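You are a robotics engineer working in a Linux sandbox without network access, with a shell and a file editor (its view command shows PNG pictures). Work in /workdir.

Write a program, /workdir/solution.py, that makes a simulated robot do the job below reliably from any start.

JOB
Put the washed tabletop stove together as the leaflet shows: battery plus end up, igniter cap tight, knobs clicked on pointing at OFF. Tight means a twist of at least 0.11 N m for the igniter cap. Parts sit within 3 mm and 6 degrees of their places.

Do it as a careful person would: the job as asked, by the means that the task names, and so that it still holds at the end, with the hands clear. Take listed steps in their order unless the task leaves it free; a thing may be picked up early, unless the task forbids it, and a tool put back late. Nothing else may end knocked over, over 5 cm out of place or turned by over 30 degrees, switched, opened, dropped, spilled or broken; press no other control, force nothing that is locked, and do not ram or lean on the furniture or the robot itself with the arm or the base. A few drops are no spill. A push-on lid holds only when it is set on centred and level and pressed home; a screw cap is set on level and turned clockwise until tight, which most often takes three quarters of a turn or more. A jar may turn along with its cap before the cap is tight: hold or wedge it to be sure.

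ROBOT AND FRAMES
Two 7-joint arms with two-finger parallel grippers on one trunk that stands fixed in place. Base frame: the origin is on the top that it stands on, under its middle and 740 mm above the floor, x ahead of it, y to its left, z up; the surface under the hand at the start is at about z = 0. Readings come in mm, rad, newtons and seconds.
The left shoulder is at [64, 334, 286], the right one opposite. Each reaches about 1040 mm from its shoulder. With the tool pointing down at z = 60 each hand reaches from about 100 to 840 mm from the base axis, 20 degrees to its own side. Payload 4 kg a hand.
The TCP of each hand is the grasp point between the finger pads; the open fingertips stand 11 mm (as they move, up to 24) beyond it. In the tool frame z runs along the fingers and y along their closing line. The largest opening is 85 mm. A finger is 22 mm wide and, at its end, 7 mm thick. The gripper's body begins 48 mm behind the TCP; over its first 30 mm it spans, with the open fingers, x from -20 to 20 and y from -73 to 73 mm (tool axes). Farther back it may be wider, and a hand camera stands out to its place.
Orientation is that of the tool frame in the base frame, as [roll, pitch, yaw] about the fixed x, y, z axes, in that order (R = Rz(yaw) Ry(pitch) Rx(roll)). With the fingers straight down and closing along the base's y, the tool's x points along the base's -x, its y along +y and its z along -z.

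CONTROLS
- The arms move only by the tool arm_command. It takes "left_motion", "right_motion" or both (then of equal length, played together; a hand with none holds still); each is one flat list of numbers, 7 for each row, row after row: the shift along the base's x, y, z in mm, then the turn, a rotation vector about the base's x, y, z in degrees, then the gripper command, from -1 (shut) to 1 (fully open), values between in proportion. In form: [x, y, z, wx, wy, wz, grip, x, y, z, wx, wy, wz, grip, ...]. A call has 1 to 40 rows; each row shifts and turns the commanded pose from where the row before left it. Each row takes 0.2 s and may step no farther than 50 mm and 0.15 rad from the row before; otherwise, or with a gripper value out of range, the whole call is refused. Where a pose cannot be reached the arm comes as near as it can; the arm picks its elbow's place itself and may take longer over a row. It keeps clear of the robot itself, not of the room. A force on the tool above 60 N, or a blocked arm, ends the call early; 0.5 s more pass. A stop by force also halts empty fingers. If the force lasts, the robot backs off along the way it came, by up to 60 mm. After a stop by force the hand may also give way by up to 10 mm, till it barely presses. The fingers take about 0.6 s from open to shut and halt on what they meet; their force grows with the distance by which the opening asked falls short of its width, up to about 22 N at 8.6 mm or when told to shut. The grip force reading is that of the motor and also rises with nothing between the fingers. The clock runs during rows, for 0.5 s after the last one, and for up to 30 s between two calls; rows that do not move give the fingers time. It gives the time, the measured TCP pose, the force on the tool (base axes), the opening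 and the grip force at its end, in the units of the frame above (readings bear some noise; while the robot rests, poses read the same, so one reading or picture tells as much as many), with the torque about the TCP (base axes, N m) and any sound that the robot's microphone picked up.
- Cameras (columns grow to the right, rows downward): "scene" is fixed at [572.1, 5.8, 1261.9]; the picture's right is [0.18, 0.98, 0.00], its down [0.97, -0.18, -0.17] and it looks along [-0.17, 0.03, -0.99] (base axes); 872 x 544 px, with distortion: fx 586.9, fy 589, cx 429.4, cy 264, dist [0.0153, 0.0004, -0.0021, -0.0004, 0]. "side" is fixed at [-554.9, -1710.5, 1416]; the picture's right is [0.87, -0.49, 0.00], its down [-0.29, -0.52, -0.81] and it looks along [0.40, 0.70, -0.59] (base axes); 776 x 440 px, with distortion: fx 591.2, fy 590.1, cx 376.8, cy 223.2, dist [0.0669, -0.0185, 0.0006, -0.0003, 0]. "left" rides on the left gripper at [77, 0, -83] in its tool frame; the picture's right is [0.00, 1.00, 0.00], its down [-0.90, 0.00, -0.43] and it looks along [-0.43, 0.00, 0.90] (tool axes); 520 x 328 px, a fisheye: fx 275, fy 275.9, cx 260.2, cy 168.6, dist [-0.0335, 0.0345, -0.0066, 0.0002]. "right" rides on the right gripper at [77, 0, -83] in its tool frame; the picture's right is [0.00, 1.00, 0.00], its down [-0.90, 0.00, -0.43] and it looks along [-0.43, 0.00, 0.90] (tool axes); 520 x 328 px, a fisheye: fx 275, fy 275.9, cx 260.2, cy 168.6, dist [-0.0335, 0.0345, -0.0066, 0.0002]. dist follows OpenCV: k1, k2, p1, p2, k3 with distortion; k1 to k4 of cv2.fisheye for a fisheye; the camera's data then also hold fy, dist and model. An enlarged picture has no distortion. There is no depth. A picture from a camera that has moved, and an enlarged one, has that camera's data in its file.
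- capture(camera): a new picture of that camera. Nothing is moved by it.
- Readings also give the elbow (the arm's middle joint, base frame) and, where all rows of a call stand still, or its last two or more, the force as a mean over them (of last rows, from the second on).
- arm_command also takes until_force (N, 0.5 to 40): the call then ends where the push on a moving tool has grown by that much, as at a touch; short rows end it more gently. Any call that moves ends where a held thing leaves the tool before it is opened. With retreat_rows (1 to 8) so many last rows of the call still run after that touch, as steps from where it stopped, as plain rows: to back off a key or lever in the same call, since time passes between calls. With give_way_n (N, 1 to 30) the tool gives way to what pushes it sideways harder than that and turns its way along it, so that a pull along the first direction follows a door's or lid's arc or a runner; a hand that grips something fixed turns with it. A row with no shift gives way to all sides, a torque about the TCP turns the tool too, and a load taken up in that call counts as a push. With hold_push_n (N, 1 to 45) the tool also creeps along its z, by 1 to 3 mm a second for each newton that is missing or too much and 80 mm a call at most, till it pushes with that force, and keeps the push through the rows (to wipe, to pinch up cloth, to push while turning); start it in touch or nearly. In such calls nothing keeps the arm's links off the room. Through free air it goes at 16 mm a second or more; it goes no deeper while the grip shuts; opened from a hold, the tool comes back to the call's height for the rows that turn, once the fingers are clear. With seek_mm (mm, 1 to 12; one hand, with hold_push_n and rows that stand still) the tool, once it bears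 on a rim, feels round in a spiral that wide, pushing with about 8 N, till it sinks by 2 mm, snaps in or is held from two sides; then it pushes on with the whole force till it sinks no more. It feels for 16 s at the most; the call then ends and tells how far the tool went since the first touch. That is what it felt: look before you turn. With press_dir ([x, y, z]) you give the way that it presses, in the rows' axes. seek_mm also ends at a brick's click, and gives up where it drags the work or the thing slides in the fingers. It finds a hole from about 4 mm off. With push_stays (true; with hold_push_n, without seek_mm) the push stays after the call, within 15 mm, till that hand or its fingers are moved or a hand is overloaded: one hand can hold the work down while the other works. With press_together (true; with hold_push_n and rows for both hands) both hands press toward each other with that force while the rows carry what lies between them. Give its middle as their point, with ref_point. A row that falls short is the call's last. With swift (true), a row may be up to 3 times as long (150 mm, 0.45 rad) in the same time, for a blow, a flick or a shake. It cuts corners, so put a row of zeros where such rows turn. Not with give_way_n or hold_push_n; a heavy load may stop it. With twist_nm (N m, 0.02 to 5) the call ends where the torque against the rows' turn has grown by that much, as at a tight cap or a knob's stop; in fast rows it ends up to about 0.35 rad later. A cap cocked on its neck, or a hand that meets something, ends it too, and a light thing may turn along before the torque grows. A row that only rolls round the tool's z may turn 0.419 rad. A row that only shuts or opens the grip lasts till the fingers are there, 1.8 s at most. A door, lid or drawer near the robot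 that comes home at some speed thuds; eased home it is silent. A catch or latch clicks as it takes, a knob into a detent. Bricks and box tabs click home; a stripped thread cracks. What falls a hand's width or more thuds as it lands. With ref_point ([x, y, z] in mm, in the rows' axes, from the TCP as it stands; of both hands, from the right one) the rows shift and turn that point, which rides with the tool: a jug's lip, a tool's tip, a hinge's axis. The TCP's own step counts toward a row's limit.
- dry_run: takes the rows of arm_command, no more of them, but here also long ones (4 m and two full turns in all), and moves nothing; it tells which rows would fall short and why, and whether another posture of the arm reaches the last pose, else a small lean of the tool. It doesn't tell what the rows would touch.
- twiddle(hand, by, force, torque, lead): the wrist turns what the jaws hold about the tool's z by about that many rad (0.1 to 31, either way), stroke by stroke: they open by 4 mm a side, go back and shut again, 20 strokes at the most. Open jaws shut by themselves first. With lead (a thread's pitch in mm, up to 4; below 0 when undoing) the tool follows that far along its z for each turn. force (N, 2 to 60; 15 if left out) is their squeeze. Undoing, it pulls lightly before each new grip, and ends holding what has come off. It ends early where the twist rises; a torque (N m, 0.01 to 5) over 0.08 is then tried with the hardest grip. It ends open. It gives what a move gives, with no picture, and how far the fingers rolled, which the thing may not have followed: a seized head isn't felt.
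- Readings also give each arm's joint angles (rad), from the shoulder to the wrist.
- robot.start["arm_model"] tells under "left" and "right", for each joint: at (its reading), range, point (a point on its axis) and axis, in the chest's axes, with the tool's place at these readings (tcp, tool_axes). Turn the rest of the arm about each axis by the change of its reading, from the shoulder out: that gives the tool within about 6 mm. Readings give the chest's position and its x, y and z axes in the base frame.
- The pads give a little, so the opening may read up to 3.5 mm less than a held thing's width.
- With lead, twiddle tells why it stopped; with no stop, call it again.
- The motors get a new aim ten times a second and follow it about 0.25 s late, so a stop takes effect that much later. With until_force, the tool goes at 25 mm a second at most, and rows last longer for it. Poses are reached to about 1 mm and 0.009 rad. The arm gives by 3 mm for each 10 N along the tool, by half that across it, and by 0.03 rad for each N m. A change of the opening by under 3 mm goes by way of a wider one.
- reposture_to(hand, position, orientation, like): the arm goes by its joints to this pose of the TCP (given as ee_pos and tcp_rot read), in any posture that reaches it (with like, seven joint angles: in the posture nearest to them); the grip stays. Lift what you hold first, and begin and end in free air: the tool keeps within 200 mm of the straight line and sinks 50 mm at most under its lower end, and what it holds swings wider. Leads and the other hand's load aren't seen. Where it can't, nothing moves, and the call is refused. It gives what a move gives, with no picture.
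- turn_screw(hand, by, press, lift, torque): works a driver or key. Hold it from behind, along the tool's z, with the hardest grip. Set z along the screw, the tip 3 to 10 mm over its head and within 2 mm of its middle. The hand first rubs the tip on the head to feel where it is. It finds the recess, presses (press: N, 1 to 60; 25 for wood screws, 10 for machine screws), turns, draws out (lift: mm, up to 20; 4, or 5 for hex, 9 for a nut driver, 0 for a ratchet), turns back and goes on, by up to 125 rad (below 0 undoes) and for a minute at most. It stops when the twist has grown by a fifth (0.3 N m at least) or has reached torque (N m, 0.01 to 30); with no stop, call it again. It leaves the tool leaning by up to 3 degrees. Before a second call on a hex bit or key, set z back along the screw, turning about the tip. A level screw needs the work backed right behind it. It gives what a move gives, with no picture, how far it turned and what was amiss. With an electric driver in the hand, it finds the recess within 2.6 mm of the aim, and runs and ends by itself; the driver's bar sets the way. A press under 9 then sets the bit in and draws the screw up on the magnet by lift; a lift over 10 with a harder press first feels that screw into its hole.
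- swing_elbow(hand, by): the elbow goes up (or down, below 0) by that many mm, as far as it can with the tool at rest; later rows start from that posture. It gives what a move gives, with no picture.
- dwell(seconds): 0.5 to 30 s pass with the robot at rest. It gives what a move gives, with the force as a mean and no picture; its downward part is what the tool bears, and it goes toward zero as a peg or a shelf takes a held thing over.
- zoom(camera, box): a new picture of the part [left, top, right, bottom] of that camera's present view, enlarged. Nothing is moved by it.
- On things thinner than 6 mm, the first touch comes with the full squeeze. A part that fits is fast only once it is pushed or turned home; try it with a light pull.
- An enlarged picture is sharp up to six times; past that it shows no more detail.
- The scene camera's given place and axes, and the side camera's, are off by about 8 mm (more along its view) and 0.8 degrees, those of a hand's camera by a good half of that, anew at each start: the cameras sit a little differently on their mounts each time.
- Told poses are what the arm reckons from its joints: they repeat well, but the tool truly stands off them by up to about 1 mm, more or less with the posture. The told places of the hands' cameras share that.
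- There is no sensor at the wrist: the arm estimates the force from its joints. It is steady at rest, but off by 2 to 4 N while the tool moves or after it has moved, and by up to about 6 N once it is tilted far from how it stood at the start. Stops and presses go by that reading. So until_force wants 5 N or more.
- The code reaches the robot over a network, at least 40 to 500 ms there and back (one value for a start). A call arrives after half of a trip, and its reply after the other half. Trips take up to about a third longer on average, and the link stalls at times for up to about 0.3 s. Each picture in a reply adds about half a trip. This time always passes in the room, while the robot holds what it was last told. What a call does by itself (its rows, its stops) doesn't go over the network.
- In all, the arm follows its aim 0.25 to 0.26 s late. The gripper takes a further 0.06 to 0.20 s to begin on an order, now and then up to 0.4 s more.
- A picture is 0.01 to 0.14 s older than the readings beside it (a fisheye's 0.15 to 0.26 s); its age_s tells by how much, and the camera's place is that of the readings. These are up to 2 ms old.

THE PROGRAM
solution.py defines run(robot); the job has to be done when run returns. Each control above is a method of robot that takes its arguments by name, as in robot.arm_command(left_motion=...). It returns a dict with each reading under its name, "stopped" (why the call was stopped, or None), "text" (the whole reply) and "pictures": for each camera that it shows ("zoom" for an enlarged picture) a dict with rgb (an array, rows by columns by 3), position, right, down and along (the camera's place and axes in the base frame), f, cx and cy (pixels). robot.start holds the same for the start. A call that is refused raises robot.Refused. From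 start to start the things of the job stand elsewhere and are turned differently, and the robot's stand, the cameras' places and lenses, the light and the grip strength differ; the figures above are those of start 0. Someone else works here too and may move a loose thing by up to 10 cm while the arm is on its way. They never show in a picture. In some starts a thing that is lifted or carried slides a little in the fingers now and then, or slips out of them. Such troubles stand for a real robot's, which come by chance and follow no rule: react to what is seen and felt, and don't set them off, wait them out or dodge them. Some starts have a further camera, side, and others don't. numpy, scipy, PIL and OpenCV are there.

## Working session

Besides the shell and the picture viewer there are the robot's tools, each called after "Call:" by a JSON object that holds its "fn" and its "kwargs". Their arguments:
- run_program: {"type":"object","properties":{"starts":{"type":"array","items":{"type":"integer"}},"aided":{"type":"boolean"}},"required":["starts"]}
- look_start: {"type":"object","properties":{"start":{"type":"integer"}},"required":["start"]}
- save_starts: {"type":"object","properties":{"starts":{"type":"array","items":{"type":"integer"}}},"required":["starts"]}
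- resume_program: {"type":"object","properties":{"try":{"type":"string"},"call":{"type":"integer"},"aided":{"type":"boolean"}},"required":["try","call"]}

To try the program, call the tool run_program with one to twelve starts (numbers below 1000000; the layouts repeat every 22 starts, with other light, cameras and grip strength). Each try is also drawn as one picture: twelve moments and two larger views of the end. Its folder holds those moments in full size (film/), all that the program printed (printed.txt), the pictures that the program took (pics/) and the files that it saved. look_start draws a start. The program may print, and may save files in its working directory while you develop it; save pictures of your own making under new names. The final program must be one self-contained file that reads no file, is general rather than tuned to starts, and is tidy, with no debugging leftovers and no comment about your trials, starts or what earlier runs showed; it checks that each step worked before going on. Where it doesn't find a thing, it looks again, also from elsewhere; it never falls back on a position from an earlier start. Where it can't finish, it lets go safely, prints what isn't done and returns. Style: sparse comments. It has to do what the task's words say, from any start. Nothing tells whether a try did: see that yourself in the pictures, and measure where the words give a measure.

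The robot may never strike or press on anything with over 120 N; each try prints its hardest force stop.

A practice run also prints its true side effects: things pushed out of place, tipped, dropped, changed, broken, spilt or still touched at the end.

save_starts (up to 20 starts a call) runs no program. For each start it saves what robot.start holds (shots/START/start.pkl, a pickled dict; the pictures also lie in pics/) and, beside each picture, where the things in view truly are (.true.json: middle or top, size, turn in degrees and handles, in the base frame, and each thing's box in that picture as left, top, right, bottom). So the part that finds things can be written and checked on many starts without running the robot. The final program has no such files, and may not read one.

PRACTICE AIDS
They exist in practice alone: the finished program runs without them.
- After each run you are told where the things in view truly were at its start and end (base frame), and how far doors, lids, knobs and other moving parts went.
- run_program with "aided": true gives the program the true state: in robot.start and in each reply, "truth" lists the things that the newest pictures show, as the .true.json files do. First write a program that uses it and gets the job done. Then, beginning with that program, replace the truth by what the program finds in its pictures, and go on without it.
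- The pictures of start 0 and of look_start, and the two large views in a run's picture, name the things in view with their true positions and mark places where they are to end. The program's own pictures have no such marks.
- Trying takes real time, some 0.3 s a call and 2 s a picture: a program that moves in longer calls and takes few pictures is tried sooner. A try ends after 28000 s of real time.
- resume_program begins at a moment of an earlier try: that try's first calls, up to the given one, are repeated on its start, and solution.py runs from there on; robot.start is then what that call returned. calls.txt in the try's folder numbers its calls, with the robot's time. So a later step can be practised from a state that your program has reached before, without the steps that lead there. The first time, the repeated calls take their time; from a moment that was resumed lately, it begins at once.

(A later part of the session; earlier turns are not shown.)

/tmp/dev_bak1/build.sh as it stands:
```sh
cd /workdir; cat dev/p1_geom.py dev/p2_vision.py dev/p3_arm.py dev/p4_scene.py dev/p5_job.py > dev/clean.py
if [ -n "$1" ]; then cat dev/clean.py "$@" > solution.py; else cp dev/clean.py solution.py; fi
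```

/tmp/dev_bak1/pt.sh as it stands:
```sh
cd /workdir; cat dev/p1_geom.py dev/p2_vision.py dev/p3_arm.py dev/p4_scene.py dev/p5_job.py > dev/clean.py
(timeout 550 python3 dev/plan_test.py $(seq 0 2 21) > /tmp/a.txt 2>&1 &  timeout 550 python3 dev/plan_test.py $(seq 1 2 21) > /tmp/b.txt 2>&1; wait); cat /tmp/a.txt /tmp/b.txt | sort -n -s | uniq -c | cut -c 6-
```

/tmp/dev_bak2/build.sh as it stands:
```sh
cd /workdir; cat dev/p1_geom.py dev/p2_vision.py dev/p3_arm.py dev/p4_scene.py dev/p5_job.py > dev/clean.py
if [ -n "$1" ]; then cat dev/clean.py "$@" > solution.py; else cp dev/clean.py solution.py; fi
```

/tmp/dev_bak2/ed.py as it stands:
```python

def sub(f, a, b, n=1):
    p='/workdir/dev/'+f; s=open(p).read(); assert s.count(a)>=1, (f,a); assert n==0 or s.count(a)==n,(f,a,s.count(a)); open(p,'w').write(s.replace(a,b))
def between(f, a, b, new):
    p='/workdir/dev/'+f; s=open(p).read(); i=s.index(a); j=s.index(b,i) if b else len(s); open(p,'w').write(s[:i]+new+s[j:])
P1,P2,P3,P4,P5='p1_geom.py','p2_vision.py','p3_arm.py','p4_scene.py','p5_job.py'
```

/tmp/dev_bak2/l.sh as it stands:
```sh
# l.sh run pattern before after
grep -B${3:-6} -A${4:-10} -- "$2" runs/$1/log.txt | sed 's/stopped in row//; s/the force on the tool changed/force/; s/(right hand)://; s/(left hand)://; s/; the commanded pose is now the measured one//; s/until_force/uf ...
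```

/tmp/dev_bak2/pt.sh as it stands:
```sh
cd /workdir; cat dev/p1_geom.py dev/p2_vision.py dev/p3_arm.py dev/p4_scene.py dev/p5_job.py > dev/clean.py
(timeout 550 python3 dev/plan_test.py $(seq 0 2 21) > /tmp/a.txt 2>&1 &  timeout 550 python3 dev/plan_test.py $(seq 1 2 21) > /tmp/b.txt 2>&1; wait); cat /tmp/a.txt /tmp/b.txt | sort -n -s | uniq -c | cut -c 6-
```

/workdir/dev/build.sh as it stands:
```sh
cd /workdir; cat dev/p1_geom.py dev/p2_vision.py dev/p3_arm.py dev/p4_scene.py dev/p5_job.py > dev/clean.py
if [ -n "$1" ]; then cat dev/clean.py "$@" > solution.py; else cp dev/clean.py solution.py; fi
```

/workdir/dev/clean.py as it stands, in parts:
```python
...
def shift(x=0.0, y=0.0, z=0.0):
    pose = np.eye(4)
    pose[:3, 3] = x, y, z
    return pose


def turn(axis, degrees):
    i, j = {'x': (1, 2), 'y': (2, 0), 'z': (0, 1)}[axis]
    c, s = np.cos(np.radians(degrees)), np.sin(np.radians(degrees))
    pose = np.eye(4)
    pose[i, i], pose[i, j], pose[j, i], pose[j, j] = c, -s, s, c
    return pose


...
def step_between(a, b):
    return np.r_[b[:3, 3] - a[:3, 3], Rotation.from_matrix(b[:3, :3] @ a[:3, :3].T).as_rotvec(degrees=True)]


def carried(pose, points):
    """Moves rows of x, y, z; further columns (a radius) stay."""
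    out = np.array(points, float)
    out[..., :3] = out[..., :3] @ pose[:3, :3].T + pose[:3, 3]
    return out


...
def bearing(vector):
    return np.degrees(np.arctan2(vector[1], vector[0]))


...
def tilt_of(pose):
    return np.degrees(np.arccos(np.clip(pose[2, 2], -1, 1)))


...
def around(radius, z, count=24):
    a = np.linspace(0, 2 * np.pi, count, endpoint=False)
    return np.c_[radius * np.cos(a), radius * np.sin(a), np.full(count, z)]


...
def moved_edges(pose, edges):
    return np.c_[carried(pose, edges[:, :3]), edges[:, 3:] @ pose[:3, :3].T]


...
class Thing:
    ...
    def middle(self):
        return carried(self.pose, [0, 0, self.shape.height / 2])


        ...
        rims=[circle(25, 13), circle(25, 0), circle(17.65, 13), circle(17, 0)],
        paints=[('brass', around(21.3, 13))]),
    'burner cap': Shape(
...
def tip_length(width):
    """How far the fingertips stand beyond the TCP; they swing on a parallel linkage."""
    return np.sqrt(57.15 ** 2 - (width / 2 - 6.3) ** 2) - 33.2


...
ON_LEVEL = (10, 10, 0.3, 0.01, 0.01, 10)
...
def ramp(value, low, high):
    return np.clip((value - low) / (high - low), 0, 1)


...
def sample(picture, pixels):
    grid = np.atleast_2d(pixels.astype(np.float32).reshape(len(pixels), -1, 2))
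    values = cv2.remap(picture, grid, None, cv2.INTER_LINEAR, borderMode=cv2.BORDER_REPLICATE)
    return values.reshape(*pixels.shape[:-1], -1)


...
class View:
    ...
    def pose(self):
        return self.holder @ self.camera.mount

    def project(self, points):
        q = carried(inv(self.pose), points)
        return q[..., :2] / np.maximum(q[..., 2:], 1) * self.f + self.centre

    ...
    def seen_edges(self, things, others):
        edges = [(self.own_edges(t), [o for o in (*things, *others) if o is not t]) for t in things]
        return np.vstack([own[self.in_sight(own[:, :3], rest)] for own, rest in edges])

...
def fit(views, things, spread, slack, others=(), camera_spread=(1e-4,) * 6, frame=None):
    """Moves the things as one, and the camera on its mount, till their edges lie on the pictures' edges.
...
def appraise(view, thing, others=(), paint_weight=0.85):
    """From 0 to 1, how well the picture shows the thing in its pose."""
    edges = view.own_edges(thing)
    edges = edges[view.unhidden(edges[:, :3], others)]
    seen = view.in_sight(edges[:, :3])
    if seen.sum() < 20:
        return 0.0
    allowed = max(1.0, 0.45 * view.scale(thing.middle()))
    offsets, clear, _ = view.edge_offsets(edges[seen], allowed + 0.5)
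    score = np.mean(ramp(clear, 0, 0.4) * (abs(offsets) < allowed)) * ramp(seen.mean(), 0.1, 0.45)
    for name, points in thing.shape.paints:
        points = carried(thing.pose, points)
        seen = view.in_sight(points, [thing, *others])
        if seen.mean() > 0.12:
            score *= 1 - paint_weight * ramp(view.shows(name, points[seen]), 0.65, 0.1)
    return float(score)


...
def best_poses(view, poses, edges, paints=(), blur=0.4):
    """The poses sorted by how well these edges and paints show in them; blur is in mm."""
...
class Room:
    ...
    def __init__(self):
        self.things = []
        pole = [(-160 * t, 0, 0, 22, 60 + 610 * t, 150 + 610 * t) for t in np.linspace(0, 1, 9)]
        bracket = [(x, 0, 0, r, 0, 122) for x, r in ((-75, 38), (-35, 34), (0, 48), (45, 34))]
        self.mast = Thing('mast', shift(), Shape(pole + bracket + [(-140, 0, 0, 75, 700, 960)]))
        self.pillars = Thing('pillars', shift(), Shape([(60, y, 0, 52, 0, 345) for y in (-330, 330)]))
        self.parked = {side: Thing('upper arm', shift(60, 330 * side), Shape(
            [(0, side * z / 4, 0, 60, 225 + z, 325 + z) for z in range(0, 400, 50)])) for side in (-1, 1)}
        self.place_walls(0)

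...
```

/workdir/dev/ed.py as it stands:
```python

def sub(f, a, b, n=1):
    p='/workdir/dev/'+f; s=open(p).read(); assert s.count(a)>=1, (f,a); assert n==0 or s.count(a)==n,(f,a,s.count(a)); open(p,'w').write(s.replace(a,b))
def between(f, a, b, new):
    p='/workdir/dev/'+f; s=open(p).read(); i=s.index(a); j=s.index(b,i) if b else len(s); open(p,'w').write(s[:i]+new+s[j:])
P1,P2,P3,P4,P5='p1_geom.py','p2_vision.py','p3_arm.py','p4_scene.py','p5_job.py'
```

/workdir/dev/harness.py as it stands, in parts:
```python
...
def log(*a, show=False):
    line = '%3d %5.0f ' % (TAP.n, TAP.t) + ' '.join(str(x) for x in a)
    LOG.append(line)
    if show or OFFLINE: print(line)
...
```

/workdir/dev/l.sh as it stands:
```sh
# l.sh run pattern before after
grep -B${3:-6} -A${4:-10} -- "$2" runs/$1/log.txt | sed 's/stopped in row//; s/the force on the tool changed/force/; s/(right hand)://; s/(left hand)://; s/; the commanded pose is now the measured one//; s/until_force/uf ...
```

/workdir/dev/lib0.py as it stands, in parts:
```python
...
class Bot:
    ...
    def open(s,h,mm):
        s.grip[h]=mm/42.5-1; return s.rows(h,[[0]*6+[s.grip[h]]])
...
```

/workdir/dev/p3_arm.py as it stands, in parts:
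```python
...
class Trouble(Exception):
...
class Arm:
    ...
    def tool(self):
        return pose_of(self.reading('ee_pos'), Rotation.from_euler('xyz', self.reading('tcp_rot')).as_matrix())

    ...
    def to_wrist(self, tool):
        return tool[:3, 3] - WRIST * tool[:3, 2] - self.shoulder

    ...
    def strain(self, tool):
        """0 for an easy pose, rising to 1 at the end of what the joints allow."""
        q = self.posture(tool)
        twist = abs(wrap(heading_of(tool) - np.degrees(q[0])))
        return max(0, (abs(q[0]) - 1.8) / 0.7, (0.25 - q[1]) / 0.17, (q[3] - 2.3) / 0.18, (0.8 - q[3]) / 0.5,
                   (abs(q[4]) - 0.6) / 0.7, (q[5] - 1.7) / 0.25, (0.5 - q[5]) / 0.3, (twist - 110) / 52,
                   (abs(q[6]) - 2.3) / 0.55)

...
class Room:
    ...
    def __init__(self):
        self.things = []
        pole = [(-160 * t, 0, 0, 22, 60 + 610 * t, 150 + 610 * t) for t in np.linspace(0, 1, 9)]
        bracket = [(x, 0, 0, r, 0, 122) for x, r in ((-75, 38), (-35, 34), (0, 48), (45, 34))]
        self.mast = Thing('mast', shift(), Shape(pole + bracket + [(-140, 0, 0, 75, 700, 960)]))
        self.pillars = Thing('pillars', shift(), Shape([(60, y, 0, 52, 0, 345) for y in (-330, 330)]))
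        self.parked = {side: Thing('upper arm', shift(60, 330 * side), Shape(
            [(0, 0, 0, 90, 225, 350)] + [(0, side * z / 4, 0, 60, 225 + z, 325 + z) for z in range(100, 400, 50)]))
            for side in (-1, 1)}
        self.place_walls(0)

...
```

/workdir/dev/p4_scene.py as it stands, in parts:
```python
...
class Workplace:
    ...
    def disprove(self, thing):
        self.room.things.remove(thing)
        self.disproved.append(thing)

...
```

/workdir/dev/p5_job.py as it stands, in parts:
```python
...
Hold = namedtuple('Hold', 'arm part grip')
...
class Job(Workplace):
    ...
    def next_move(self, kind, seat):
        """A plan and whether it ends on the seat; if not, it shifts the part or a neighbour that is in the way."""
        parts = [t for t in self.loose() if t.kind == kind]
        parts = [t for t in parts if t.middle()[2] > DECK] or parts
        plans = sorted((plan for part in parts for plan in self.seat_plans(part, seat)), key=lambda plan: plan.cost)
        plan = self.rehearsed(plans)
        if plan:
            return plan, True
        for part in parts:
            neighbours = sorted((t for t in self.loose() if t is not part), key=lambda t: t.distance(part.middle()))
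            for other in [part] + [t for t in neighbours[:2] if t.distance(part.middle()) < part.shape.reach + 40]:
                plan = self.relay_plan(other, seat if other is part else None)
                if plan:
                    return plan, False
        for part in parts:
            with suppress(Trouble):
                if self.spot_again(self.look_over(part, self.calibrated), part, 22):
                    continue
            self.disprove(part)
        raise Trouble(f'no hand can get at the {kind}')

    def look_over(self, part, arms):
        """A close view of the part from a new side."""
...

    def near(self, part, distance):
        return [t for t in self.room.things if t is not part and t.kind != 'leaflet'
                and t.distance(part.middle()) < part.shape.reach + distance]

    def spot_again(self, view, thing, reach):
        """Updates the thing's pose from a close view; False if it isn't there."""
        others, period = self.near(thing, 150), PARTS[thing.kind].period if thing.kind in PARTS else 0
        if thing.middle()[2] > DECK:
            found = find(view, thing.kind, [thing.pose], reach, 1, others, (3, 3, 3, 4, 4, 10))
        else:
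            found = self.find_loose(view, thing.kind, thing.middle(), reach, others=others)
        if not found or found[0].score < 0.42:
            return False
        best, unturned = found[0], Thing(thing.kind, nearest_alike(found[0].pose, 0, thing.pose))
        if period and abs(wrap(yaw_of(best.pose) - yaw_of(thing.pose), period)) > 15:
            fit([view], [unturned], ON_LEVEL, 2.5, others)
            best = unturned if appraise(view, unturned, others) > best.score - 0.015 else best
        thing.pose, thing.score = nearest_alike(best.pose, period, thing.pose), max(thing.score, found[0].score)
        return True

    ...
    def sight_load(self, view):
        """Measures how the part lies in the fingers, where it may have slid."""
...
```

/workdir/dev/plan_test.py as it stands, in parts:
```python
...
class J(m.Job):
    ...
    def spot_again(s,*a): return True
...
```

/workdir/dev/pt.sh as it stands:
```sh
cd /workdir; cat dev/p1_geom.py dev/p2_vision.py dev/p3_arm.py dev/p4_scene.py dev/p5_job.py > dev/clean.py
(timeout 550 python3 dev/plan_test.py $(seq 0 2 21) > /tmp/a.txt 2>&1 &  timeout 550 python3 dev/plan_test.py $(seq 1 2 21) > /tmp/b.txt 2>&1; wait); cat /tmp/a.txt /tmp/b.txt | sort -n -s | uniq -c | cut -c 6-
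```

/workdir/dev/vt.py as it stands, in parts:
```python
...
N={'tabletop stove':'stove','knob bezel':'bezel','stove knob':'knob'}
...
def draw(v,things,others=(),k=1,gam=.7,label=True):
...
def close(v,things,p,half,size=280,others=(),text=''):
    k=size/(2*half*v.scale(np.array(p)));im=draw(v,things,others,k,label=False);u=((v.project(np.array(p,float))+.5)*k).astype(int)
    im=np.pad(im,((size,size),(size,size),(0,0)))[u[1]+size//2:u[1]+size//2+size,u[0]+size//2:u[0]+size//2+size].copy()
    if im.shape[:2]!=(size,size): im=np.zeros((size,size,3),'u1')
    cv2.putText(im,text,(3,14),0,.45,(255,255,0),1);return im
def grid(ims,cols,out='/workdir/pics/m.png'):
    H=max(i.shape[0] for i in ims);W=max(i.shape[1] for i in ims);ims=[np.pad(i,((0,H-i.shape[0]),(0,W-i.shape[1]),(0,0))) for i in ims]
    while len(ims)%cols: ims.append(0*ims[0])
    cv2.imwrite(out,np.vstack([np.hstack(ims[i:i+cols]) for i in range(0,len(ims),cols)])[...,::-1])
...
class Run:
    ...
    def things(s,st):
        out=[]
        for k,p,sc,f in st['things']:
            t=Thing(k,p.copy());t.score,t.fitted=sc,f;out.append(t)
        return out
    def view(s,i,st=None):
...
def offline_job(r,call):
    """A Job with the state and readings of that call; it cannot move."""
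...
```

```bash
cd /workdir && cat > dev/sl2.py <<'E'
exec(open('/workdir/dev/vt.py').read())
import re
def load_cases(names,kinds=None,pics=None):
  for name in names:
    r=Run(name)
    for c in r.d['cases']:
        if c['fn']!='sight_load' or (pics and c['pic'] not in pics): continue
        if kinds and c['state']['things'][c['held'][1]][0] not in kinds: continue
        j=offline_job(r,c['n']);j.room.things[:]=r.things(c['state']);v=r.view(c['pic'],c['state'])
        arm=j.arms[c['held'][0]=='right'];part=j.room.things[c['held'][1]];j.held=Hold(arm,part,c['held'][2])
        src=[x for x in r.d['cases'] if x['fn']=='spot_again' and x['n']<c['n'] and x['things'] and x['state']['things'][x['things'][0]][0]==part.kind]
        j.source=src[-1]['state']['things'][src[-1]['things'][0]][1]
        tr=[x for x in c['truth'] if N.get(x['name'],x['name'])==part.kind and norm(np.array(x['centre'])-part.middle())<30]
        yield name,c['pic'],j,v,part,(tr or [None])[0]
E
cat > /tmp/a.py <<'E'
exec(open('/workdir/dev/sl2.py').read())
ims=[]
for nm,p in (('017_start15',47),('017_start14',56),('017_start5',52)):
  for name,pic,j,v,part,tr in load_cases([nm],pics=[p]):
    j.sight_load(v);g=[t for t in j.room.things if t.kind=='stove']
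    ims.append(close(v,[part]+g,part.pose[:3,3]+[0,0,8],38,400,[part],f'{name} {pic}'))
grid(ims,3)
E
python3 /tmp/a.py; bash dev/l.sh 017_start5 "^189 .*lower" 4 6 160;  bash dev/l.sh 017_start15 "^181 .*lower" 4 6 160; grep calibrate runs/017_start15/log.txt | cut -c1-150
```

```text
187 336 sight_load battery sc 1.00 t0.6 slid [-1.9 -0.2 0.8 0.2 -0. -0.5] TRUE d[-0.4 -0.4 -1.1] y65.0 t1 z[121.0, 171.0] #52
187 336 sight_stove [-0.25, -0.08, 0.03, 0.0, 0.0, 0.0] #52
188 338 6r R [249.8 35.9 161.4] F [ 0.6 -1.2 1. ] Tz -0.01 op 14.0 
189 339 11r R {'uf': 8} [249.9 36.1 148.6] F [ 0.5 -0.5 1.3] Tz -0.08 op 14.0 STOP 5 force 
189 339 lower 29.070928037388683 
190 341 3r R [251.3 36. 165.8] F [ 0.6 -0.4 0.8] Tz -0.18 op 14.0 
191 342 4r R [234.3 11.3 182.7] F [1.1 0.5 1.5] Tz 0.04 op 14.0 
192 342 sight_load battery sc 0.89 t0.3 slid [-1.8 -0.2 0.8 0.2 -0. -0.4] TRUE d[-0.4 0.4 -0.8] y65.0 t1 z[122.0, 172.0] #53
192 342 sight_stove [-0.02, 0.04, -0.0, 0.0, -0.0, 0.0] #53
193 344 6r R [250.7 35.7 161.3] F [ 0. -0.8 0.6] Tz 0.02 op 14.0 
194 347 11r R {'uf': 8} [249.7 35.7 117.6] F [ 0. -2. 2.6] Tz 0.27 op 14.0 
179 341 sight_load battery sc 0.98 t0.7 slid [-1.9 0.3 2.4 -0. 0.5 0.2] TRUE d[-0.6 -2.7 -2.8] y120.0 t0 z[121.0, 172.0] #47
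179 341 sight_stove [0.85, -0.8, 0.02, -0.0, -0.0, 0.0] #47
180 344 6r R [246.8 214.7 162.9] F [-2.6 0. 2. ] Tz -0.04 op 13.6 
181 346 11r R {'uf': 8} [246.9 214.7 147.8] F [-2.2 -3.4 2.4] Tz -0.07 op 13.6 STOP 6 force 
181 346 lower 27.480334717562528 
182 347 3r R [247. 215.6 167.6] F [-1.8 -2.5 1. ] Tz -0.03 op 13.6 
183 348 4r R [238.9 186.7 182.7] F [-2.6 -2.1 0. ] Tz -0.13 op 13.6 
184 348 sight_load battery sc 0.92 t0.2 slid [-1.8 0.3 2.3 0. 0.5 0.2] TRUE d[-0.2 -2.7 -2.6] y120.0 t1 z[123.0, 174.0] #48
184 348 sight_stove [0.85, -0.79, 0.02, -0.0, -0.0, 0.0] #48
185 350 5r R [246.7 214.4 161.9] F [-2.6 -1.6 0.5] Tz 0.04 op 13.6 
186 353 11r R {'uf': 8} [246.7 213.9 118.5] F [-4. -5.6 4.7] Tz -0.02 op 13.6 
 13    18 calibrate left ok=True [0.83, -1.49, -4.76, 0.12, 0.33, -0.17] stove [335.7 215.2  -0. ] y-88.9 t0.0 s9.00 TRUE d[-0.3  0.2 -0. ] y-89.0 t0 
 21    37 calibrate right ok=True [2.8, -5.63, -8.3, -0.07, -0.06, 0.03] stove [335.7 215.2  -0. ] y-88.9 t0.0 s9.00 TRUE d[-0.3  0.2 -0. ] y-89.0 t0 
```

View /workdir/pics/m.png

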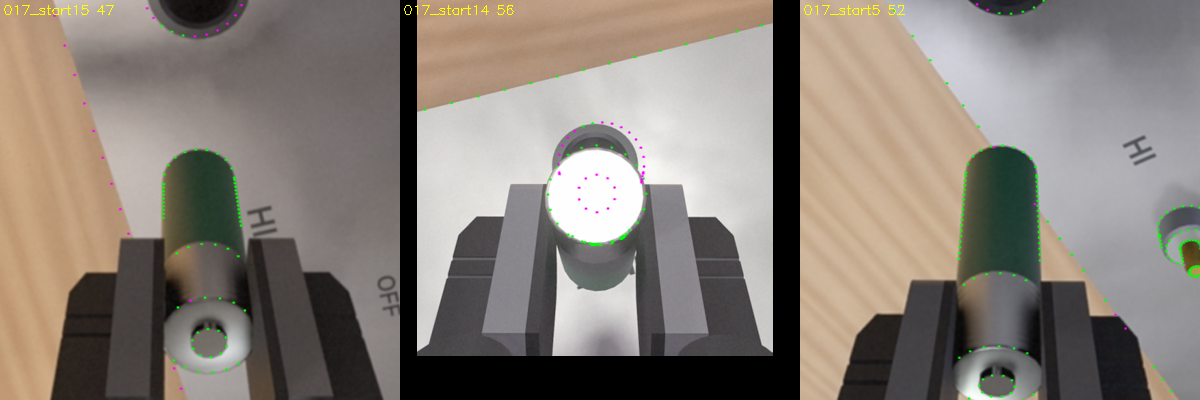

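```bash
cd /workdir && cat > /tmp/a.py <<'E'
exec(open('/workdir/dev/sl2.py').read())
for d in sorted(glob.glob('/workdir/runs/01[57]*')):
  nm=os.path.basename(d);res={}
  for name,pic,j,v,part,tr in load_cases([nm],kinds=('burner head','flame ring','burner cap','bezel','knob','battery')):
    arm=j.held.arm;p0=arm.tool@j.held.grip;t=Thing(part.kind,p0);m0=t.middle();ray=m0-v.pose[:3,3];ray/=norm(ray)
    for _ in range(2): fit([v],[t],(5,5,5,.5,.5,3),2)
    res.setdefault(arm.name,[step_between(MOUNT,v.camera.mount)[:3]@[-.6,0,.8]]).append((part.kind.split()[-1][:2],round(float((t.middle()-m0)@ray),1)))
  for a,x in res.items(): print(nm[4:],a[0],'cal %.1f'%x[0],'med %.1f'%np.median([y[1] for y in x[1:]]),' '.join('%s%.1f'%y for y in x[1:7]))
E
python3 /tmp/a.py
```

```text
start1 l cal 2.0 med -0.1 he-0.8 ri-0.1 ri-0.0 ca-0.1 be0.1 be-0.4
start1 r cal -0.4 med 0.5 he-0.5 ca0.4 ba0.9 kn0.5
start10 r cal -7.9 med -0.3 he-0.3 he-0.4 he-0.5 he-0.2 he-0.5 he-0.3
start10 l cal -8.2 med -0.4 ri-0.4 ca-0.8 kn0.0
start2 r cal 4.2 med -0.1 he0.2 he-0.3 ri-0.1 ca-0.4 ca-1.1 ba-0.1
start2 l cal 7.9 med -0.4 ri-0.4
start3 l cal -11.6 med -0.2 he-0.2 ri-0.3 ca-0.2 ca-0.4 be0.1 kn1.0
start3 r cal -2.1 med -0.2 he-0.1 ri-0.5 ca-0.3 ba0.5 be-0.3 kn0.6
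start5 l cal 2.9 med -0.1 he-0.1
start6 l cal -3.3 med -0.2 he-0.2 he-0.0 ri-0.2 ca-0.3 ca-0.3 be-0.1
start6 r cal 3.4 med -0.3 ri-0.1 ba-0.3 kn-0.9 kn1.0 kn-1.2
start8 l cal -3.7 med -0.2 he-0.2
start9 l cal -2.0 med -0.1 he0.1 he-0.3 ri-0.1 be-0.1 kn0.5
start9 r cal 2.6 med 0.1 ri2.4 ca-0.0 ca-0.4 ca-0.1 ba1.1 be0.3
start10 r cal -7.8 med 0.7 he-0.4 he0.7 ba1.1
start10 l cal -8.1 med -0.1 he-0.1 he-0.4 ri-0.0 ri-0.3 ca-0.1 ca-0.4
start11 l cal -9.9 med -0.3 he-0.3
start11 r cal -0.8 med 0.2 he0.5 ri-0.0 ri-0.4 ca-0.4 ca-0.2 ba1.0
start12 l cal 3.2 med -0.1 he-0.5 ri-0.4 ca0.2 be-0.1 kn0.7
start12 r cal -8.2 med 0.1 he0.8 ri-0.4 ca-0.4 ba0.5 be-0.3 kn0.5
start13 l cal 11.2 med -0.2 he-0.5 ri-0.2 ca-0.0 ca0.4 be-0.3 kn-1.2
start13 r cal -1.0 med -0.1 he-0.7 ri-0.7 ba0.7 be-0.1 kn0.5
start14 l cal -3.2 med -0.4 he-0.4 ri-0.0 ca0.3 be-0.5 kn-1.5
start14 r cal -3.1 med -0.2 he0.2 ri-0.5 ca-0.6 ba2.3 ba1.2 be-0.5
start15 l cal -4.3 med -0.2 he-0.3 he-0.2 ri-0.2 ca-0.3 kn-0.2 kn0.3
start15 r cal -8.3 med -0.5 ri-0.5 ca-1.0 ba0.0 ba-2.1 be-0.4 be-0.5
start5 l cal 2.9 med -0.1 he0.1 ri-0.2 kn-0.7 kn0.2
start5 r cal 9.6 med -0.1 he0.4 ri0.3 ca-0.3 ca-0.5 ba1.1 ba-0.9
start8 l cal -3.9 med 0.0 he-0.2 he-0.3 ri-0.2 ca0.0 ca0.2 ba2.2
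start8 r cal -6.1 med -0.1 ri-0.4 kn0.2
```

```bash
cd /workdir && cp dev/p5_job.py /tmp/p5_old.py && python3 - <<'E'
exec(open('dev/ed.py').read())
between(P5,'    def sight_load','    def sight_stove','''    def sight_load(self, view):
        """Measures how the part lies in the fingers. It may have slid, most likely the way that gravity pulled it."""
        arm, part, grip = self.held
        part.pose, up = arm.tool @ grip, (grip @ inv(self.source))[:3, 2]
        pads = arm.tool @ shift(z=tip_length(arm.opening) - 6) @ turn('y', bearing(-up[[2, 0]]))
        edges = moved_edges(inv(part.pose), view.seen_edges([part], []))
        guesses = [(part.pose, (0.7, 0.5, 0.4, 0.5, 0.6, 3))]
        for across, pitches, count in (([0], [0], 1), (np.arange(-12, 12.1, 1.5), range(-24, 25, 3), 3)):
            slid = [pads @ shift(x, 0, z) @ turn('y', pitch) @ inv(pads) @ part.pose
                    for x, z, pitch in product(across, np.arange(-4.5, 14, 1.5), pitches)]
            slid = best_poses(view, slid, edges[::len(edges) // 120 + 1], blur=0.7) if len(edges) else []
            guesses += [(pose, (0.6 * count, 0.5, 1.5, 1, 0.7 * count, 3)) for pose in slid[:4 * count:4]]
        options = []
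        for pose, spread in guesses:
            option = Thing(part.kind, pose)
            fit([view], [option], spread, 2.5, frame=pads)
            option.score = appraise(view, option, paint_weight=0.3)
            x, _, z, _, pitch, _ = abs(step_between(shift(), inv(pads) @ option.pose @ inv(part.pose) @ pads))
            options.append((option.score - min(0.2, 0.04 * x + 0.015 * min(z, 2) + 0.006 * pitch), option))
        best = max(options, key=lambda pair: pair[0])[1]
        if best.score < 0.35:
            raise Trouble(f'the {part.kind} does not lie in the fingers as it should')
        part.pose = best.pose
        self.held = Hold(arm, part, inv(arm.tool) @ part.pose)

''')
E
cat > dev/sl3.py <<'E'
exec(open('/workdir/dev/sl2.py').read())
errs=[]
for d in [d for a in sys.argv[1:] for d in sorted(glob.glob(f'/workdir/runs/{a}*'))]:
  nm=os.path.basename(d);log=open(d+'/log.txt').read()
  for name,pic,j,v,part,tr in load_cases([nm]):
    g0=j.held.grip
    try: j.sight_load(v)
    except Trouble as e: print(name,pic,e);continue
    s=step_between(g0,j.held.grip);m=re.search(r'sight_load .*TRUE d\[(.*?)\].*#%d\n'%pic,log)
    if not tr or not m:
        if tilt_of(part.pose)>1.5 or abs(s[:3]).max()>1.5: print(name,pic,part.kind,s.round(1).tolist())
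        continue
    e=part.middle()-tr['centre'];o=np.array(m[1].split(),float);errs.append((norm(o),norm(e)))
    if max(norm(e),norm(o))>2.3 or abs(tilt_of(part.pose)-tr['tilt'])>2: print(name,pic,part.kind,s.round(1).tolist(),'e %.1f was %.1f tilt %.1f/%d'%(norm(e),norm(o),tilt_of(part.pose),tr['tilt']))
print(len(errs),np.sqrt(np.mean(np.array(errs)**2,0)))
E
(python3 dev/sl3.py 014 017_start1 > /tmp/a.txt & python3 dev/sl3.py 015 017_start[58] > /tmp/b.txt; wait); cat /tmp/a.txt /tmp/b.txt
```

```text
014_start7 18 drip pan [-2.5, 0.1, 10.6, -0.8, -0.1, -2.3] e 3.0 was 3.1 tilt 0.8/3
017_start12 54 igniter cap [0.4, -0.3, 0.4, 0.0, 2.5, 0.4]
017_start13 62 igniter cap [0.6, -0.1, 0.2, 0.1, 1.7, -0.1]
017_start14 56 battery [1.5, 0.0, 12.1, -0.2, 9.7, -0.4] e 9.9 was 5.5 tilt 9.8/0
017_start14 57 battery [0.2, -1.1, 0.1, 0.9, 0.0, 0.6] e 5.9 was 5.9 tilt 0.9/11
017_start15 47 battery [-0.3, -0.2, -0.3, -0.1, -0.3, -0.0] e 0.9 was 3.9 tilt 0.3/0
017_start15 48 battery [0.0, -0.0, -0.0, 0.0, -0.0, -0.0] e 3.7 was 3.8 tilt 0.2/1
017_start15 58 bezel [0.1, 0.5, -0.2, -0.0, -0.2, -0.1] e 0.9 was 2.8 tilt 0.2/0
017_start15 59 bezel [0.0, 0.1, -0.0, 0.0, 0.1, -0.1] e 3.1 was 3.0 tilt 0.0/2
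158 [1.19 1.31]
015_start1 61 igniter cap [0.4, -0.4, 0.0, 0.2, 2.3, -0.1]
015_start6 54 igniter cap [0.7, 0.1, -0.4, -0.0, 2.5, 0.0]
015_start9 39 burner cap [0.5, -0.0, -0.6, -0.2, 0.9, 0.1] e 1.6 was 3.2 tilt 0.7/0
017_start5 56 igniter cap [0.6, 0.1, 0.2, -0.0, 3.3, -0.1]
017_start5 67 knob [0.4, -0.1, -0.2, 0.1, 2.5, 0.2] e 0.3 was 0.4 tilt 2.5/0
017_start8 62 igniter cap [0.8, 0.3, -0.6, -0.0, 2.5, 0.2]
143 [0.86 0.8 ]
```

```bash
cd /workdir && cat > /tmp/a.py <<'E'
exec(open('/workdir/dev/sl2.py').read())
ims=[];_ap=appraise
for nm,p in (('017_start14',56),('017_start5',56),('015_start6',54)):
  for name,pic,j,v,part,tr in load_cases([nm],pics=[p]):
    opts=[]
    def appraise(view,t,*a,**k): opts.append(t);return _ap(view,t,*a,**k)
    g0=j.held.grip;T=j.held.arm.tool;j.sight_load(v)
    print(name,[(round(t.score,2),step_between(g0,inv(T)@t.pose)[[0,2,4]].round(1).tolist()) for t in opts])
    show=[opts[1],Thing('battery',shift(*tr['centre'])@shift(z=-25))] if tr else [opts[0],part]
    for t in show: ims.append(close(v,[t],t.middle(),24,300,[t],f'{name} {pic}'))
grid(ims,4)
E
python3 /tmp/a.py
```

```text
017_start14 [(0.67, [-0.3, -0.2, -0.2]), (0.67, [-0.3, -0.3, -0.2]), (0.87, [1.5, 12.1, 9.7]), (0.86, [2.3, 10.9, 9.6]), (0.62, [3.9, 11.8, 12.1])]
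017_start5 [(0.83, [0.3, -0.1, 0.1]), (0.86, [0.4, -0.2, 0.2]), (0.88, [0.6, 0.2, 3.3]), (0.87, [1.0, -0.1, 4.1]), (0.65, [-2.2, 2.2, 1.8])]
015_start6 [(0.86, [-0.0, -0.2, 0.0]), (0.89, [0.4, -0.5, 0.2]), (0.89, [0.6, -0.7, 0.4]), (0.93, [0.7, -0.4, 2.5]), (0.82, [0.6, -1.3, -2.7])]
```

View /workdir/pics/m.png

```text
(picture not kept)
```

```bash
cd /workdir && (timeout 500 python3 dev/bt.py > /tmp/bt_old.txt 2>&1 &) ; sleep 3; python3 - <<'E'
exec(open('dev/ed.py').read())
sub(P2,'''    score = np.mean(ramp(clear, 0, 0.4) * (abs(offsets) < allowed)) * ramp(seen.mean(), 0.1, 0.45)
''','''    rays = edges[seen, :3] - view.pose[:3, 3]
    lengths = ramp(norm(np.cross(rays, edges[seen, 3:]), axis=1) / norm(rays, axis=1), -0.01, 0.25)
    score = np.average(ramp(clear, 0, 0.4) * (abs(offsets) < allowed), weights=lengths) * ramp(seen.mean(), 0.1, 0.45)
''')
sub(P5,"min(0.2, 0.04 * x + 0.015 * min(z, 2) + 0.006 * pitch)","min(0.3, 0.04 * x + 0.017 * z ** 0.5 + 0.04 * pitch ** 0.5)")
E
python3 dev/sl3.py 014 015 017 > /tmp/a.txt; cat /tmp/a.txt; tail -3 /tmp/bt_old.txt | cut -c1-200; wc /tmp/bt_old.txt
```

```text
014_start7 18 drip pan [-2.5, 0.1, 10.6, -0.8, -0.1, -2.3] e 3.0 was 3.1 tilt 0.8/3
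015_start1 61 igniter cap [0.4, -0.4, 0.0, 0.2, 2.3, -0.1]
015_start6 54 igniter cap [0.7, 0.1, -0.4, -0.0, 2.5, 0.0]
015_start9 39 burner cap [0.0, 0.0, -0.0, -0.3, 0.0, -0.0] e 1.2 was 3.2 tilt 0.1/0
017_start13 62 igniter cap [0.6, -0.1, 0.2, 0.1, 1.7, -0.1]
017_start14 56 battery [-0.3, -0.3, -0.3, 0.3, -0.2, 0.3] e 0.4 was 5.5 tilt 0.4/0
017_start14 57 battery [0.2, -1.1, 0.1, 0.9, 0.0, 0.6] e 5.9 was 5.9 tilt 0.9/11
017_start15 47 battery [-0.5, -0.2, -0.1, -0.0, -0.2, 0.0] e 1.0 was 3.9 tilt 0.2/0
017_start15 48 battery [0.0, -0.0, -0.0, 0.0, -0.0, -0.0] e 3.7 was 3.8 tilt 0.2/1
017_start15 58 bezel [0.1, 0.5, -0.2, -0.0, -0.2, -0.1] e 0.9 was 2.8 tilt 0.2/0
017_start15 59 bezel [0.0, 0.1, -0.0, 0.0, 0.1, -0.1] e 3.1 was 3.0 tilt 0.0/2
301 [1.05 0.93]
    ~~~~^^^^^^^
  File "<string>", line 33, in grid
ValueError: max() iterable argument is empty
  6  25 198 /tmp/bt_old.txt
```

```bash
cd /workdir && python3 - <<'E'
exec(open('dev/ed.py').read())
sub(P5,'''            x, _, z, _, pitch, _ = abs(step_between(shift(), inv(pads) @ option.pose @ inv(part.pose) @ pads))
''','''            slide = step_between(shift(), inv(pads) @ option.pose @ inv(part.pose) @ pads)
            x, _, z, _, pitch, _ = np.maximum(abs(slide) - 0.5, 0)
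''')
sub(P5,"0.04 * x + 0.017 * z ** 0.5 + 0.04 * pitch ** 0.5","0.05 * x + 0.018 * z ** 0.5 + 0.055 * pitch ** 0.5")
E
(timeout 500 python3 dev/bt.py > /tmp/bt_new.txt 2>&1 & python3 dev/sl3.py 014 015 017 > /tmp/a.txt; wait); cat /tmp/a.txt; head -5 /tmp/bt_new.txt | cut -c1-200
bash dev/l.sh 017_start15 "fingers missed" 7 3 170; bash dev/l.sh 017_start8 "fingers missed" 5 6 170;  bash dev/l.sh 017_start14 "no hand can get" 5 2 170
```

```text
014_start7 18 drip pan [-2.5, 0.1, 10.6, -0.8, -0.1, -2.3] e 3.0 was 3.1 tilt 0.8/3
015_start1 61 igniter cap [0.4, -0.4, 0.0, 0.2, 2.3, -0.1]
015_start9 39 burner cap [0.5, -0.0, -0.6, -0.2, 0.9, 0.1] e 1.6 was 3.2 tilt 0.7/0
017_start13 62 igniter cap [0.6, -0.1, 0.2, 0.1, 1.7, -0.1]
017_start14 56 battery [-0.3, -0.3, -0.2, 0.3, -0.2, 0.3] e 0.4 was 5.5 tilt 0.4/0
017_start14 57 battery [0.2, -1.1, 0.1, 0.9, 0.0, 0.6] e 5.9 was 5.9 tilt 0.9/11
017_start15 47 battery [-0.5, -0.2, -0.1, -0.0, -0.2, 0.0] e 1.0 was 3.9 tilt 0.2/0
017_start15 48 battery [0.0, -0.0, -0.0, 0.0, -0.0, -0.0] e 3.7 was 3.8 tilt 0.2/1
017_start15 58 bezel [0.1, 0.5, -0.2, -0.0, -0.2, -0.1] e 0.9 was 2.8 tilt 0.2/0
017_start15 59 bezel [0.0, 0.1, -0.0, 0.0, 0.1, -0.1] e 3.1 was 3.0 tilt 0.0/2
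301 [1.05 0.94]
Traceback (most recent call last):
  File "/workdir/dev/bt.py", line 19, in <module>
    grid(ims,8)
    ~~~~^^^^^^^
  File "<string>", line 33, in grid
203 398 25r L [290.2 522.8 189.8] F [ 0.6 -0.4 0.7] Tz -0.13 op 39.2 
204 404 25r R [179.1 -65.9 98.4] F [-1.9 -0.8 1.4] Tz -0.02 op 44.4 
205 404 spot_again True igniter cap [179.9 -68.1 0.1] y0.0 t0.0 s1.00 sc 0.79 #52
206 405 2r R [180.5 -67.7 96.2] F [-1.6 0. 2.1] Tz -0.06 op 44.4 
207 408 13r R {'uf': 8} [180.6 -67.7 33.1] F [-2.6 0.4 2.5] Tz 0.11 op 44.8 
208 410 1r R [180.5 -67.5 33.1] F [-1.9 0.9 2.2] Tz 0.08 op 0.0 
209 412 1r R [180.5 -67.5 33.1] F [-1.4 0.3 2. ] Tz 0.10 op 44.4 
209 412 TROUBLE the fingers missed the igniter cap
210 414 7r R [181.1 -67.8 200.7] F [-4. -0.4 1.8] Tz -0.06 op 44.4 
211 416 4r R [181.1 -67.7 200.3] F [-3.3 -0.6 3.7] Tz -0.01 op 85.2 
212 416 take_in right missing ['bezel'] #53
 34 56 spot_again True drip pan [443.3 723.1 -0.1] y0.3 t0.0 s0.94 sc 0.92 TRUE d[ 0.3 0.1 -0.1] y-57.0 t0 z[0.0, 16.0] #21
 35 57 2r L [473.3 671.5 92.3] F [-0.2 0.1 0. ] Tz -0.03 op 17.1 
 36 60 13r L {'uf': 8} [473.6 671.3 29.8] F [-0.6 0.3 0.4] Tz -0.05 op 17.1 
 37 61 1r L [473.6 671.3 29.7] F [-0.2 -0.3 -0.5] Tz -0.05 op 0.0 
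 38 62 1r L [473.6 671.3 29.7] F [-0.5 -0.4 -0.6] Tz -0.04 op 16.8 
 38 62 TROUBLE the fingers missed the drip pan
 39 64 7r L [473.1 671.4 200.5] F [-0.6 -0.6 -0.9] Tz 0.00 op 16.8 
 40 66 4r L [473.4 671.1 200.1] F [-0.1 -0.3 0.4] Tz -0.03 op 85.2 
 41 66 take_in left missing ['drip pan', 'burner head', 'flame ring', 'burner cap', 'pan support', 'bezel', 'knob'] #22
 41 66 STATE drip pan
 41 66 next_move == left drip pan [351. 707.3 -0. ] y0.0 t0.0 s0.78 cost 0.01 lean 0 open 17 final True goal [379.1 115.1 68. ] 
 42 70 5r L [397. 669.3 94.9] F [-0.6 -0.3 0.3] Tz -0.08 op 16.8 
174 312 is_seated True wok ring sc 0.82 off [-0.5 -1. 0.1 0.1 0.3 0.3] TRUE d[ 0.3 -0.4 0.1] y1.0 t0 z[120.0, 160.0] #50
174 312 STATE battery
175 329 14r L [457. 177.9 129.6] F [-1.8 0.4 2.3] Tz 0.01 op 15.7 
176 329 spot_again False battery [457.1 177.7 -0. ] y0.2 t0.0 s0.69 sc 0.00 #51
176 329 next_move log failed AttributeError("'str' object has no attribute 'arm'")
176 329 TROUBLE no hand can get at the battery
177 329 take_in scene missing [] #52
177 329 STATE battery
```

```bash
cd /workdir && grep -hE "^(141|168) .*spot_again" runs/017_start5/log.txt | cut -c1-130; grep -hE "^102 .*sight_load" runs/017_start12/log.txt | cut -c1-170; cat > /tmp/a.py <<'E'
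exec(open('/workdir/dev/vt.py').read())
ims=[]
for nm,n,fn in (('017_start5',141,'spot_again'),('017_start5',168,'spot_again'),('017_start12',102,'sight_load')):
    r=Run(nm);c=[c for c in r.d['cases'] if c['n']==n and c['fn']==fn][0];v=r.view(c['pic'],c['state'])
    t=v.things[c['things'][0] if c['things'] else c['held'][1]];fit([v],[t],ON_LEVEL,3)
    e=v.seen_edges([t],[])
    print(nm,t.kind,appraise(v,t),appraise(v,t,paint_weight=0),np.exp(v.camera.table_tone),[(k,sample(v.tone,v.project(carried(t.pose,p))).mean(0)) for k,p in t.shape.paints])
    ims.append(cv2.resize(draw(v,[t],[t],1,label=False),(390,390)))
grid(ims,3)
E
python3 /tmp/a.py
```

```text
141   253 spot_again True pan support [437.6 337.   -0.2] y-175.9 t0.0 s0.80 sc 0.73 TRUE d[-0.4  0.  -0.4] y-86.0 t0 z[0.0, 60.0]
141   253 spot_again True pan support [251.5 379.8  -0. ] y-179.9 t0.0 s0.78 sc 0.47 TRUE d[ 0.5  0.8 -0.2] y-179.0 t0 z[0.0, 60.0
168   301 spot_again True wok ring [ 517.1 -324.5    0.1] y-3.0 t0.0 s0.74 sc 0.51 TRUE d[1.1 0.5 0.1] y-3.0 t0 z[0.0, 40.0] #48
102   196 sight_load  flame ring sc 0.26 t0.2 slid [-0.9 -0.  -0.7 -0.  -0.   0.3] TRUE d[-0.3  0.1  0.6] y7.0 t0 z[125.0, 138.0] #33
017_start5 pan support 0.7275387913950028 0.7275387913950028 [105.65  84.07  65.33] [('dark', array([-0.82, -0.62, -0.36], dtype=float32))]
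017_start5 wok ring 0.49074483290148574 0.8197477933486649 [157.71 130.22 107.21] [('dark', array([-0.51, -0.36, -0.15], dtype=float32))]
017_start12 flame ring 0.26134651364045064 0.9587517198038678 [135.42 108.59  87.16] [('brass', array([0.21, 0.23, 0.18], dtype=float32))]
```

View /workdir/pics/m.png

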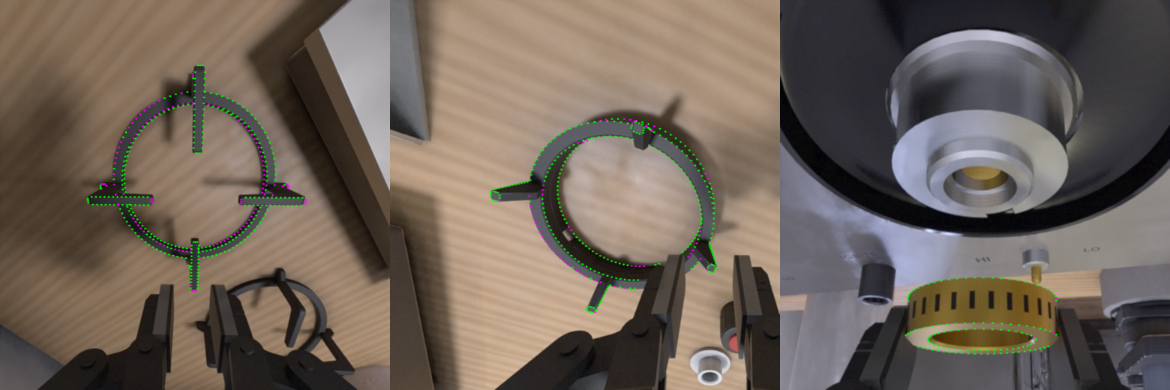

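```bash
cd /workdir && python3 - <<'E'
exec(open('dev/ed.py').read())
sub(P1,"paints=[('brass', around(21.3, 13))]","paints=[('brass', np.vstack([around(21.3, 13), around(24.9, 3), around(17.1, 7)]))]")
sub(P5,"if not found or found[0].score < 0.42:","if not found or found[0].score < (0.32 if thing.shape.radius > 50 else 0.42):")
sub(P5,'''        for part in parts:
            with suppress(Trouble):
                if self.spot_again(self.look_over(part, self.calibrated), part, 22):
                    continue
            self.disprove(part)
''','''        for part in parts:
            self.confirm(part, self.calibrated)
''')
sub(P5,'''    def near(self, part''','''    def confirm(self, part, arms):
        """Takes a second look at the part, and strikes it off if it isn't there."""
        with suppress(Trouble):
            if self.spot_again(self.look_over(part, arms), part, 22):
                return True
        self.disprove(part)
        return False

    def near(self, part''')
sub(P5,'''            self.disprove(part)
            raise Trouble(f'the {part.kind} is no longer''','''            if self.confirm(part, [arm]):
                return False
            raise Trouble(f'the {part.kind} is no longer''')
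E
grep -l "slipped" runs/01*/log.txt; grep -h -B3 "TROUBLE.*slipped" runs/01*/log.txt | sed 's/  */ /g' | cut -c1-170 | grep -v "^--" | head -20; bash dev/build.sh dev/harness.py; python3 dev/plan_test.py 10 14
```

```text
runs/014_start4/log.txt
runs/015_start1/log.txt
 93 169 6r R {'until_force': 8} [ 277. -482. 24.5] F [0.3 0.3 1.7] Tz -0.03 op 62.0 
 94 171 1r R [ 277.1 -481.9 24.7] F [0.3 0.4 1.3] Tz 0.04 op 50.0 
 95 173 3r R [ 277.2 -482.3 48.9] F [ 0.4 1. -1.1] Tz -0.09 op 0.0 STOP stopped in row 3 (right hand): the held thing left the tool; 
 95 173 TROUBLE the flame ring slipped out of the fingers
162 267 7r L {'until_force': 8} [104.1 613.6 72.3] F [-1.7 -0.6 0. ] Tz 0.11 op 20.1 
163 268 1r L [104.1 613.4 72. ] F [-0.8 -0.1 1.4] Tz 0.18 op 6.1 
164 269 2r L [104.1 613.4 97. ] F [-1.5 -1.4 -1.7] Tz 0.01 op 0.0 
164 269 TROUBLE the pan support slipped out of the fingers
10 t=400 cpu=23 repos=0 arms=33 hea:R1.4/12 **hea:L2.6/42n sup:L0.5/12 bat:R1.3/22 bez:R1.3 bez:R1.6/32 **kno:L3.0 kno:R2.4
14 t=397 cpu=21 repos=2 arms=34 hea:L0.9/22 hea:R0.6/12 rin:R0.5/12 sup:L0.4/12 bat:R2.5/45 bez:R1.1 bez:L1.0 **kno:R4.1/32 kno:R3.1
```

```bash
cd /workdir && python3 - <<'E'
exec(open('dev/ed.py').read())
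sub(P3,'''            [(0, 0, 0, 90, 225, 350)] + [(0, side * z / 4, 0, 60, 225 + z, 325 + z) for z in range(100, 400, 50)]))
            for side in (-1, 1)}''','''            [(0, side * z / 4, 0, 60, 225 + z, 325 + z) for z in range(0, 400, 50)])) for side in (-1, 1)}''')
sub(P3,'''        return max(0, (abs(q[0]) - 1.8) / 0.7''','''        to_other_shoulder = norm(self.to_wrist(tool) + [0, 2 * self.shoulder[1], 0])
        return max(0, (abs(q[0]) - 1.8) / 0.7''')
sub(P3,'''                   (abs(q[6]) - 2.3) / 0.55)''','''                   (abs(q[6]) - 2.3) / 0.55, (200 - to_other_shoulder) / 30)''')
E
time bash dev/pt.sh | sed 's/ [a-z]*:[LR][01]\.[0-9][^ ]*//g'
```

```text
 1 0 t=371 cpu=20 repos=1 arms=44 **kno:R1.5/32
 1 1 t=366 cpu=19 repos=0 arms=34 **kno:R1.3/12
 1 2 t=363 cpu=19 repos=1 arms=55
 1 3 t=360 cpu=19 repos=2 arms=22
 1 4 t=380 cpu=21 repos=0 arms=52 bat:R2.5/45 **kno:R0.8
 1 5 t=379 cpu=20 repos=1 arms=66 **kno:R1.9/22
 1 6 t=372 cpu=17 repos=0 arms=47 **kno:R1.8/12
 1 7 t=383 cpu=20 repos=1 arms=13 **kno:R2.5/32
 1 8 t=357 cpu=18 repos=1 arms=33
 1 9 t=370 cpu=20 repos=1 arms=39 **kno:R0.9/12
 1 10 t=408 cpu=21 repos=1 arms=24 **hea:L2.6/42n **kno:L2.0
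 1 11 t=346 cpu=19 repos=0 arms=52 **kno:R0.6/12
 1 12 t=360 cpu=17 repos=1 arms=22 kno:R2.0
 1 13 t=366 cpu=16 repos=2 arms=49
 1 14 t=381 cpu=17 repos=0 arms=23 bat:R2.5/45 **kno:R3.0/32 kno:R2.0
 1 15 t=401 cpu=18 repos=4 arms=30 **kno:L2.6/12
 1 16 t=395 cpu=16 repos=2 arms=40 **kno:R1.9/22
 1 17 t=353 cpu=15 repos=1 arms=26
 1 18 t=370 cpu=21 repos=4 arms=27
 1 19 t=357 cpu=17 repos=1 arms=56 **kno:R2.3/32
 1 20 t=364 cpu=15 repos=1 arms=42 bez:R2.3/42
 1 21 t=366 cpu=18 repos=0 arms=36 **kno:R0.9/12
real	3m28.326s
user	6m50.371s
sys	0m0.826s
```

```bash
cd /workdir && bash dev/build.sh dev/harness.py
```

```text
(no output)
```

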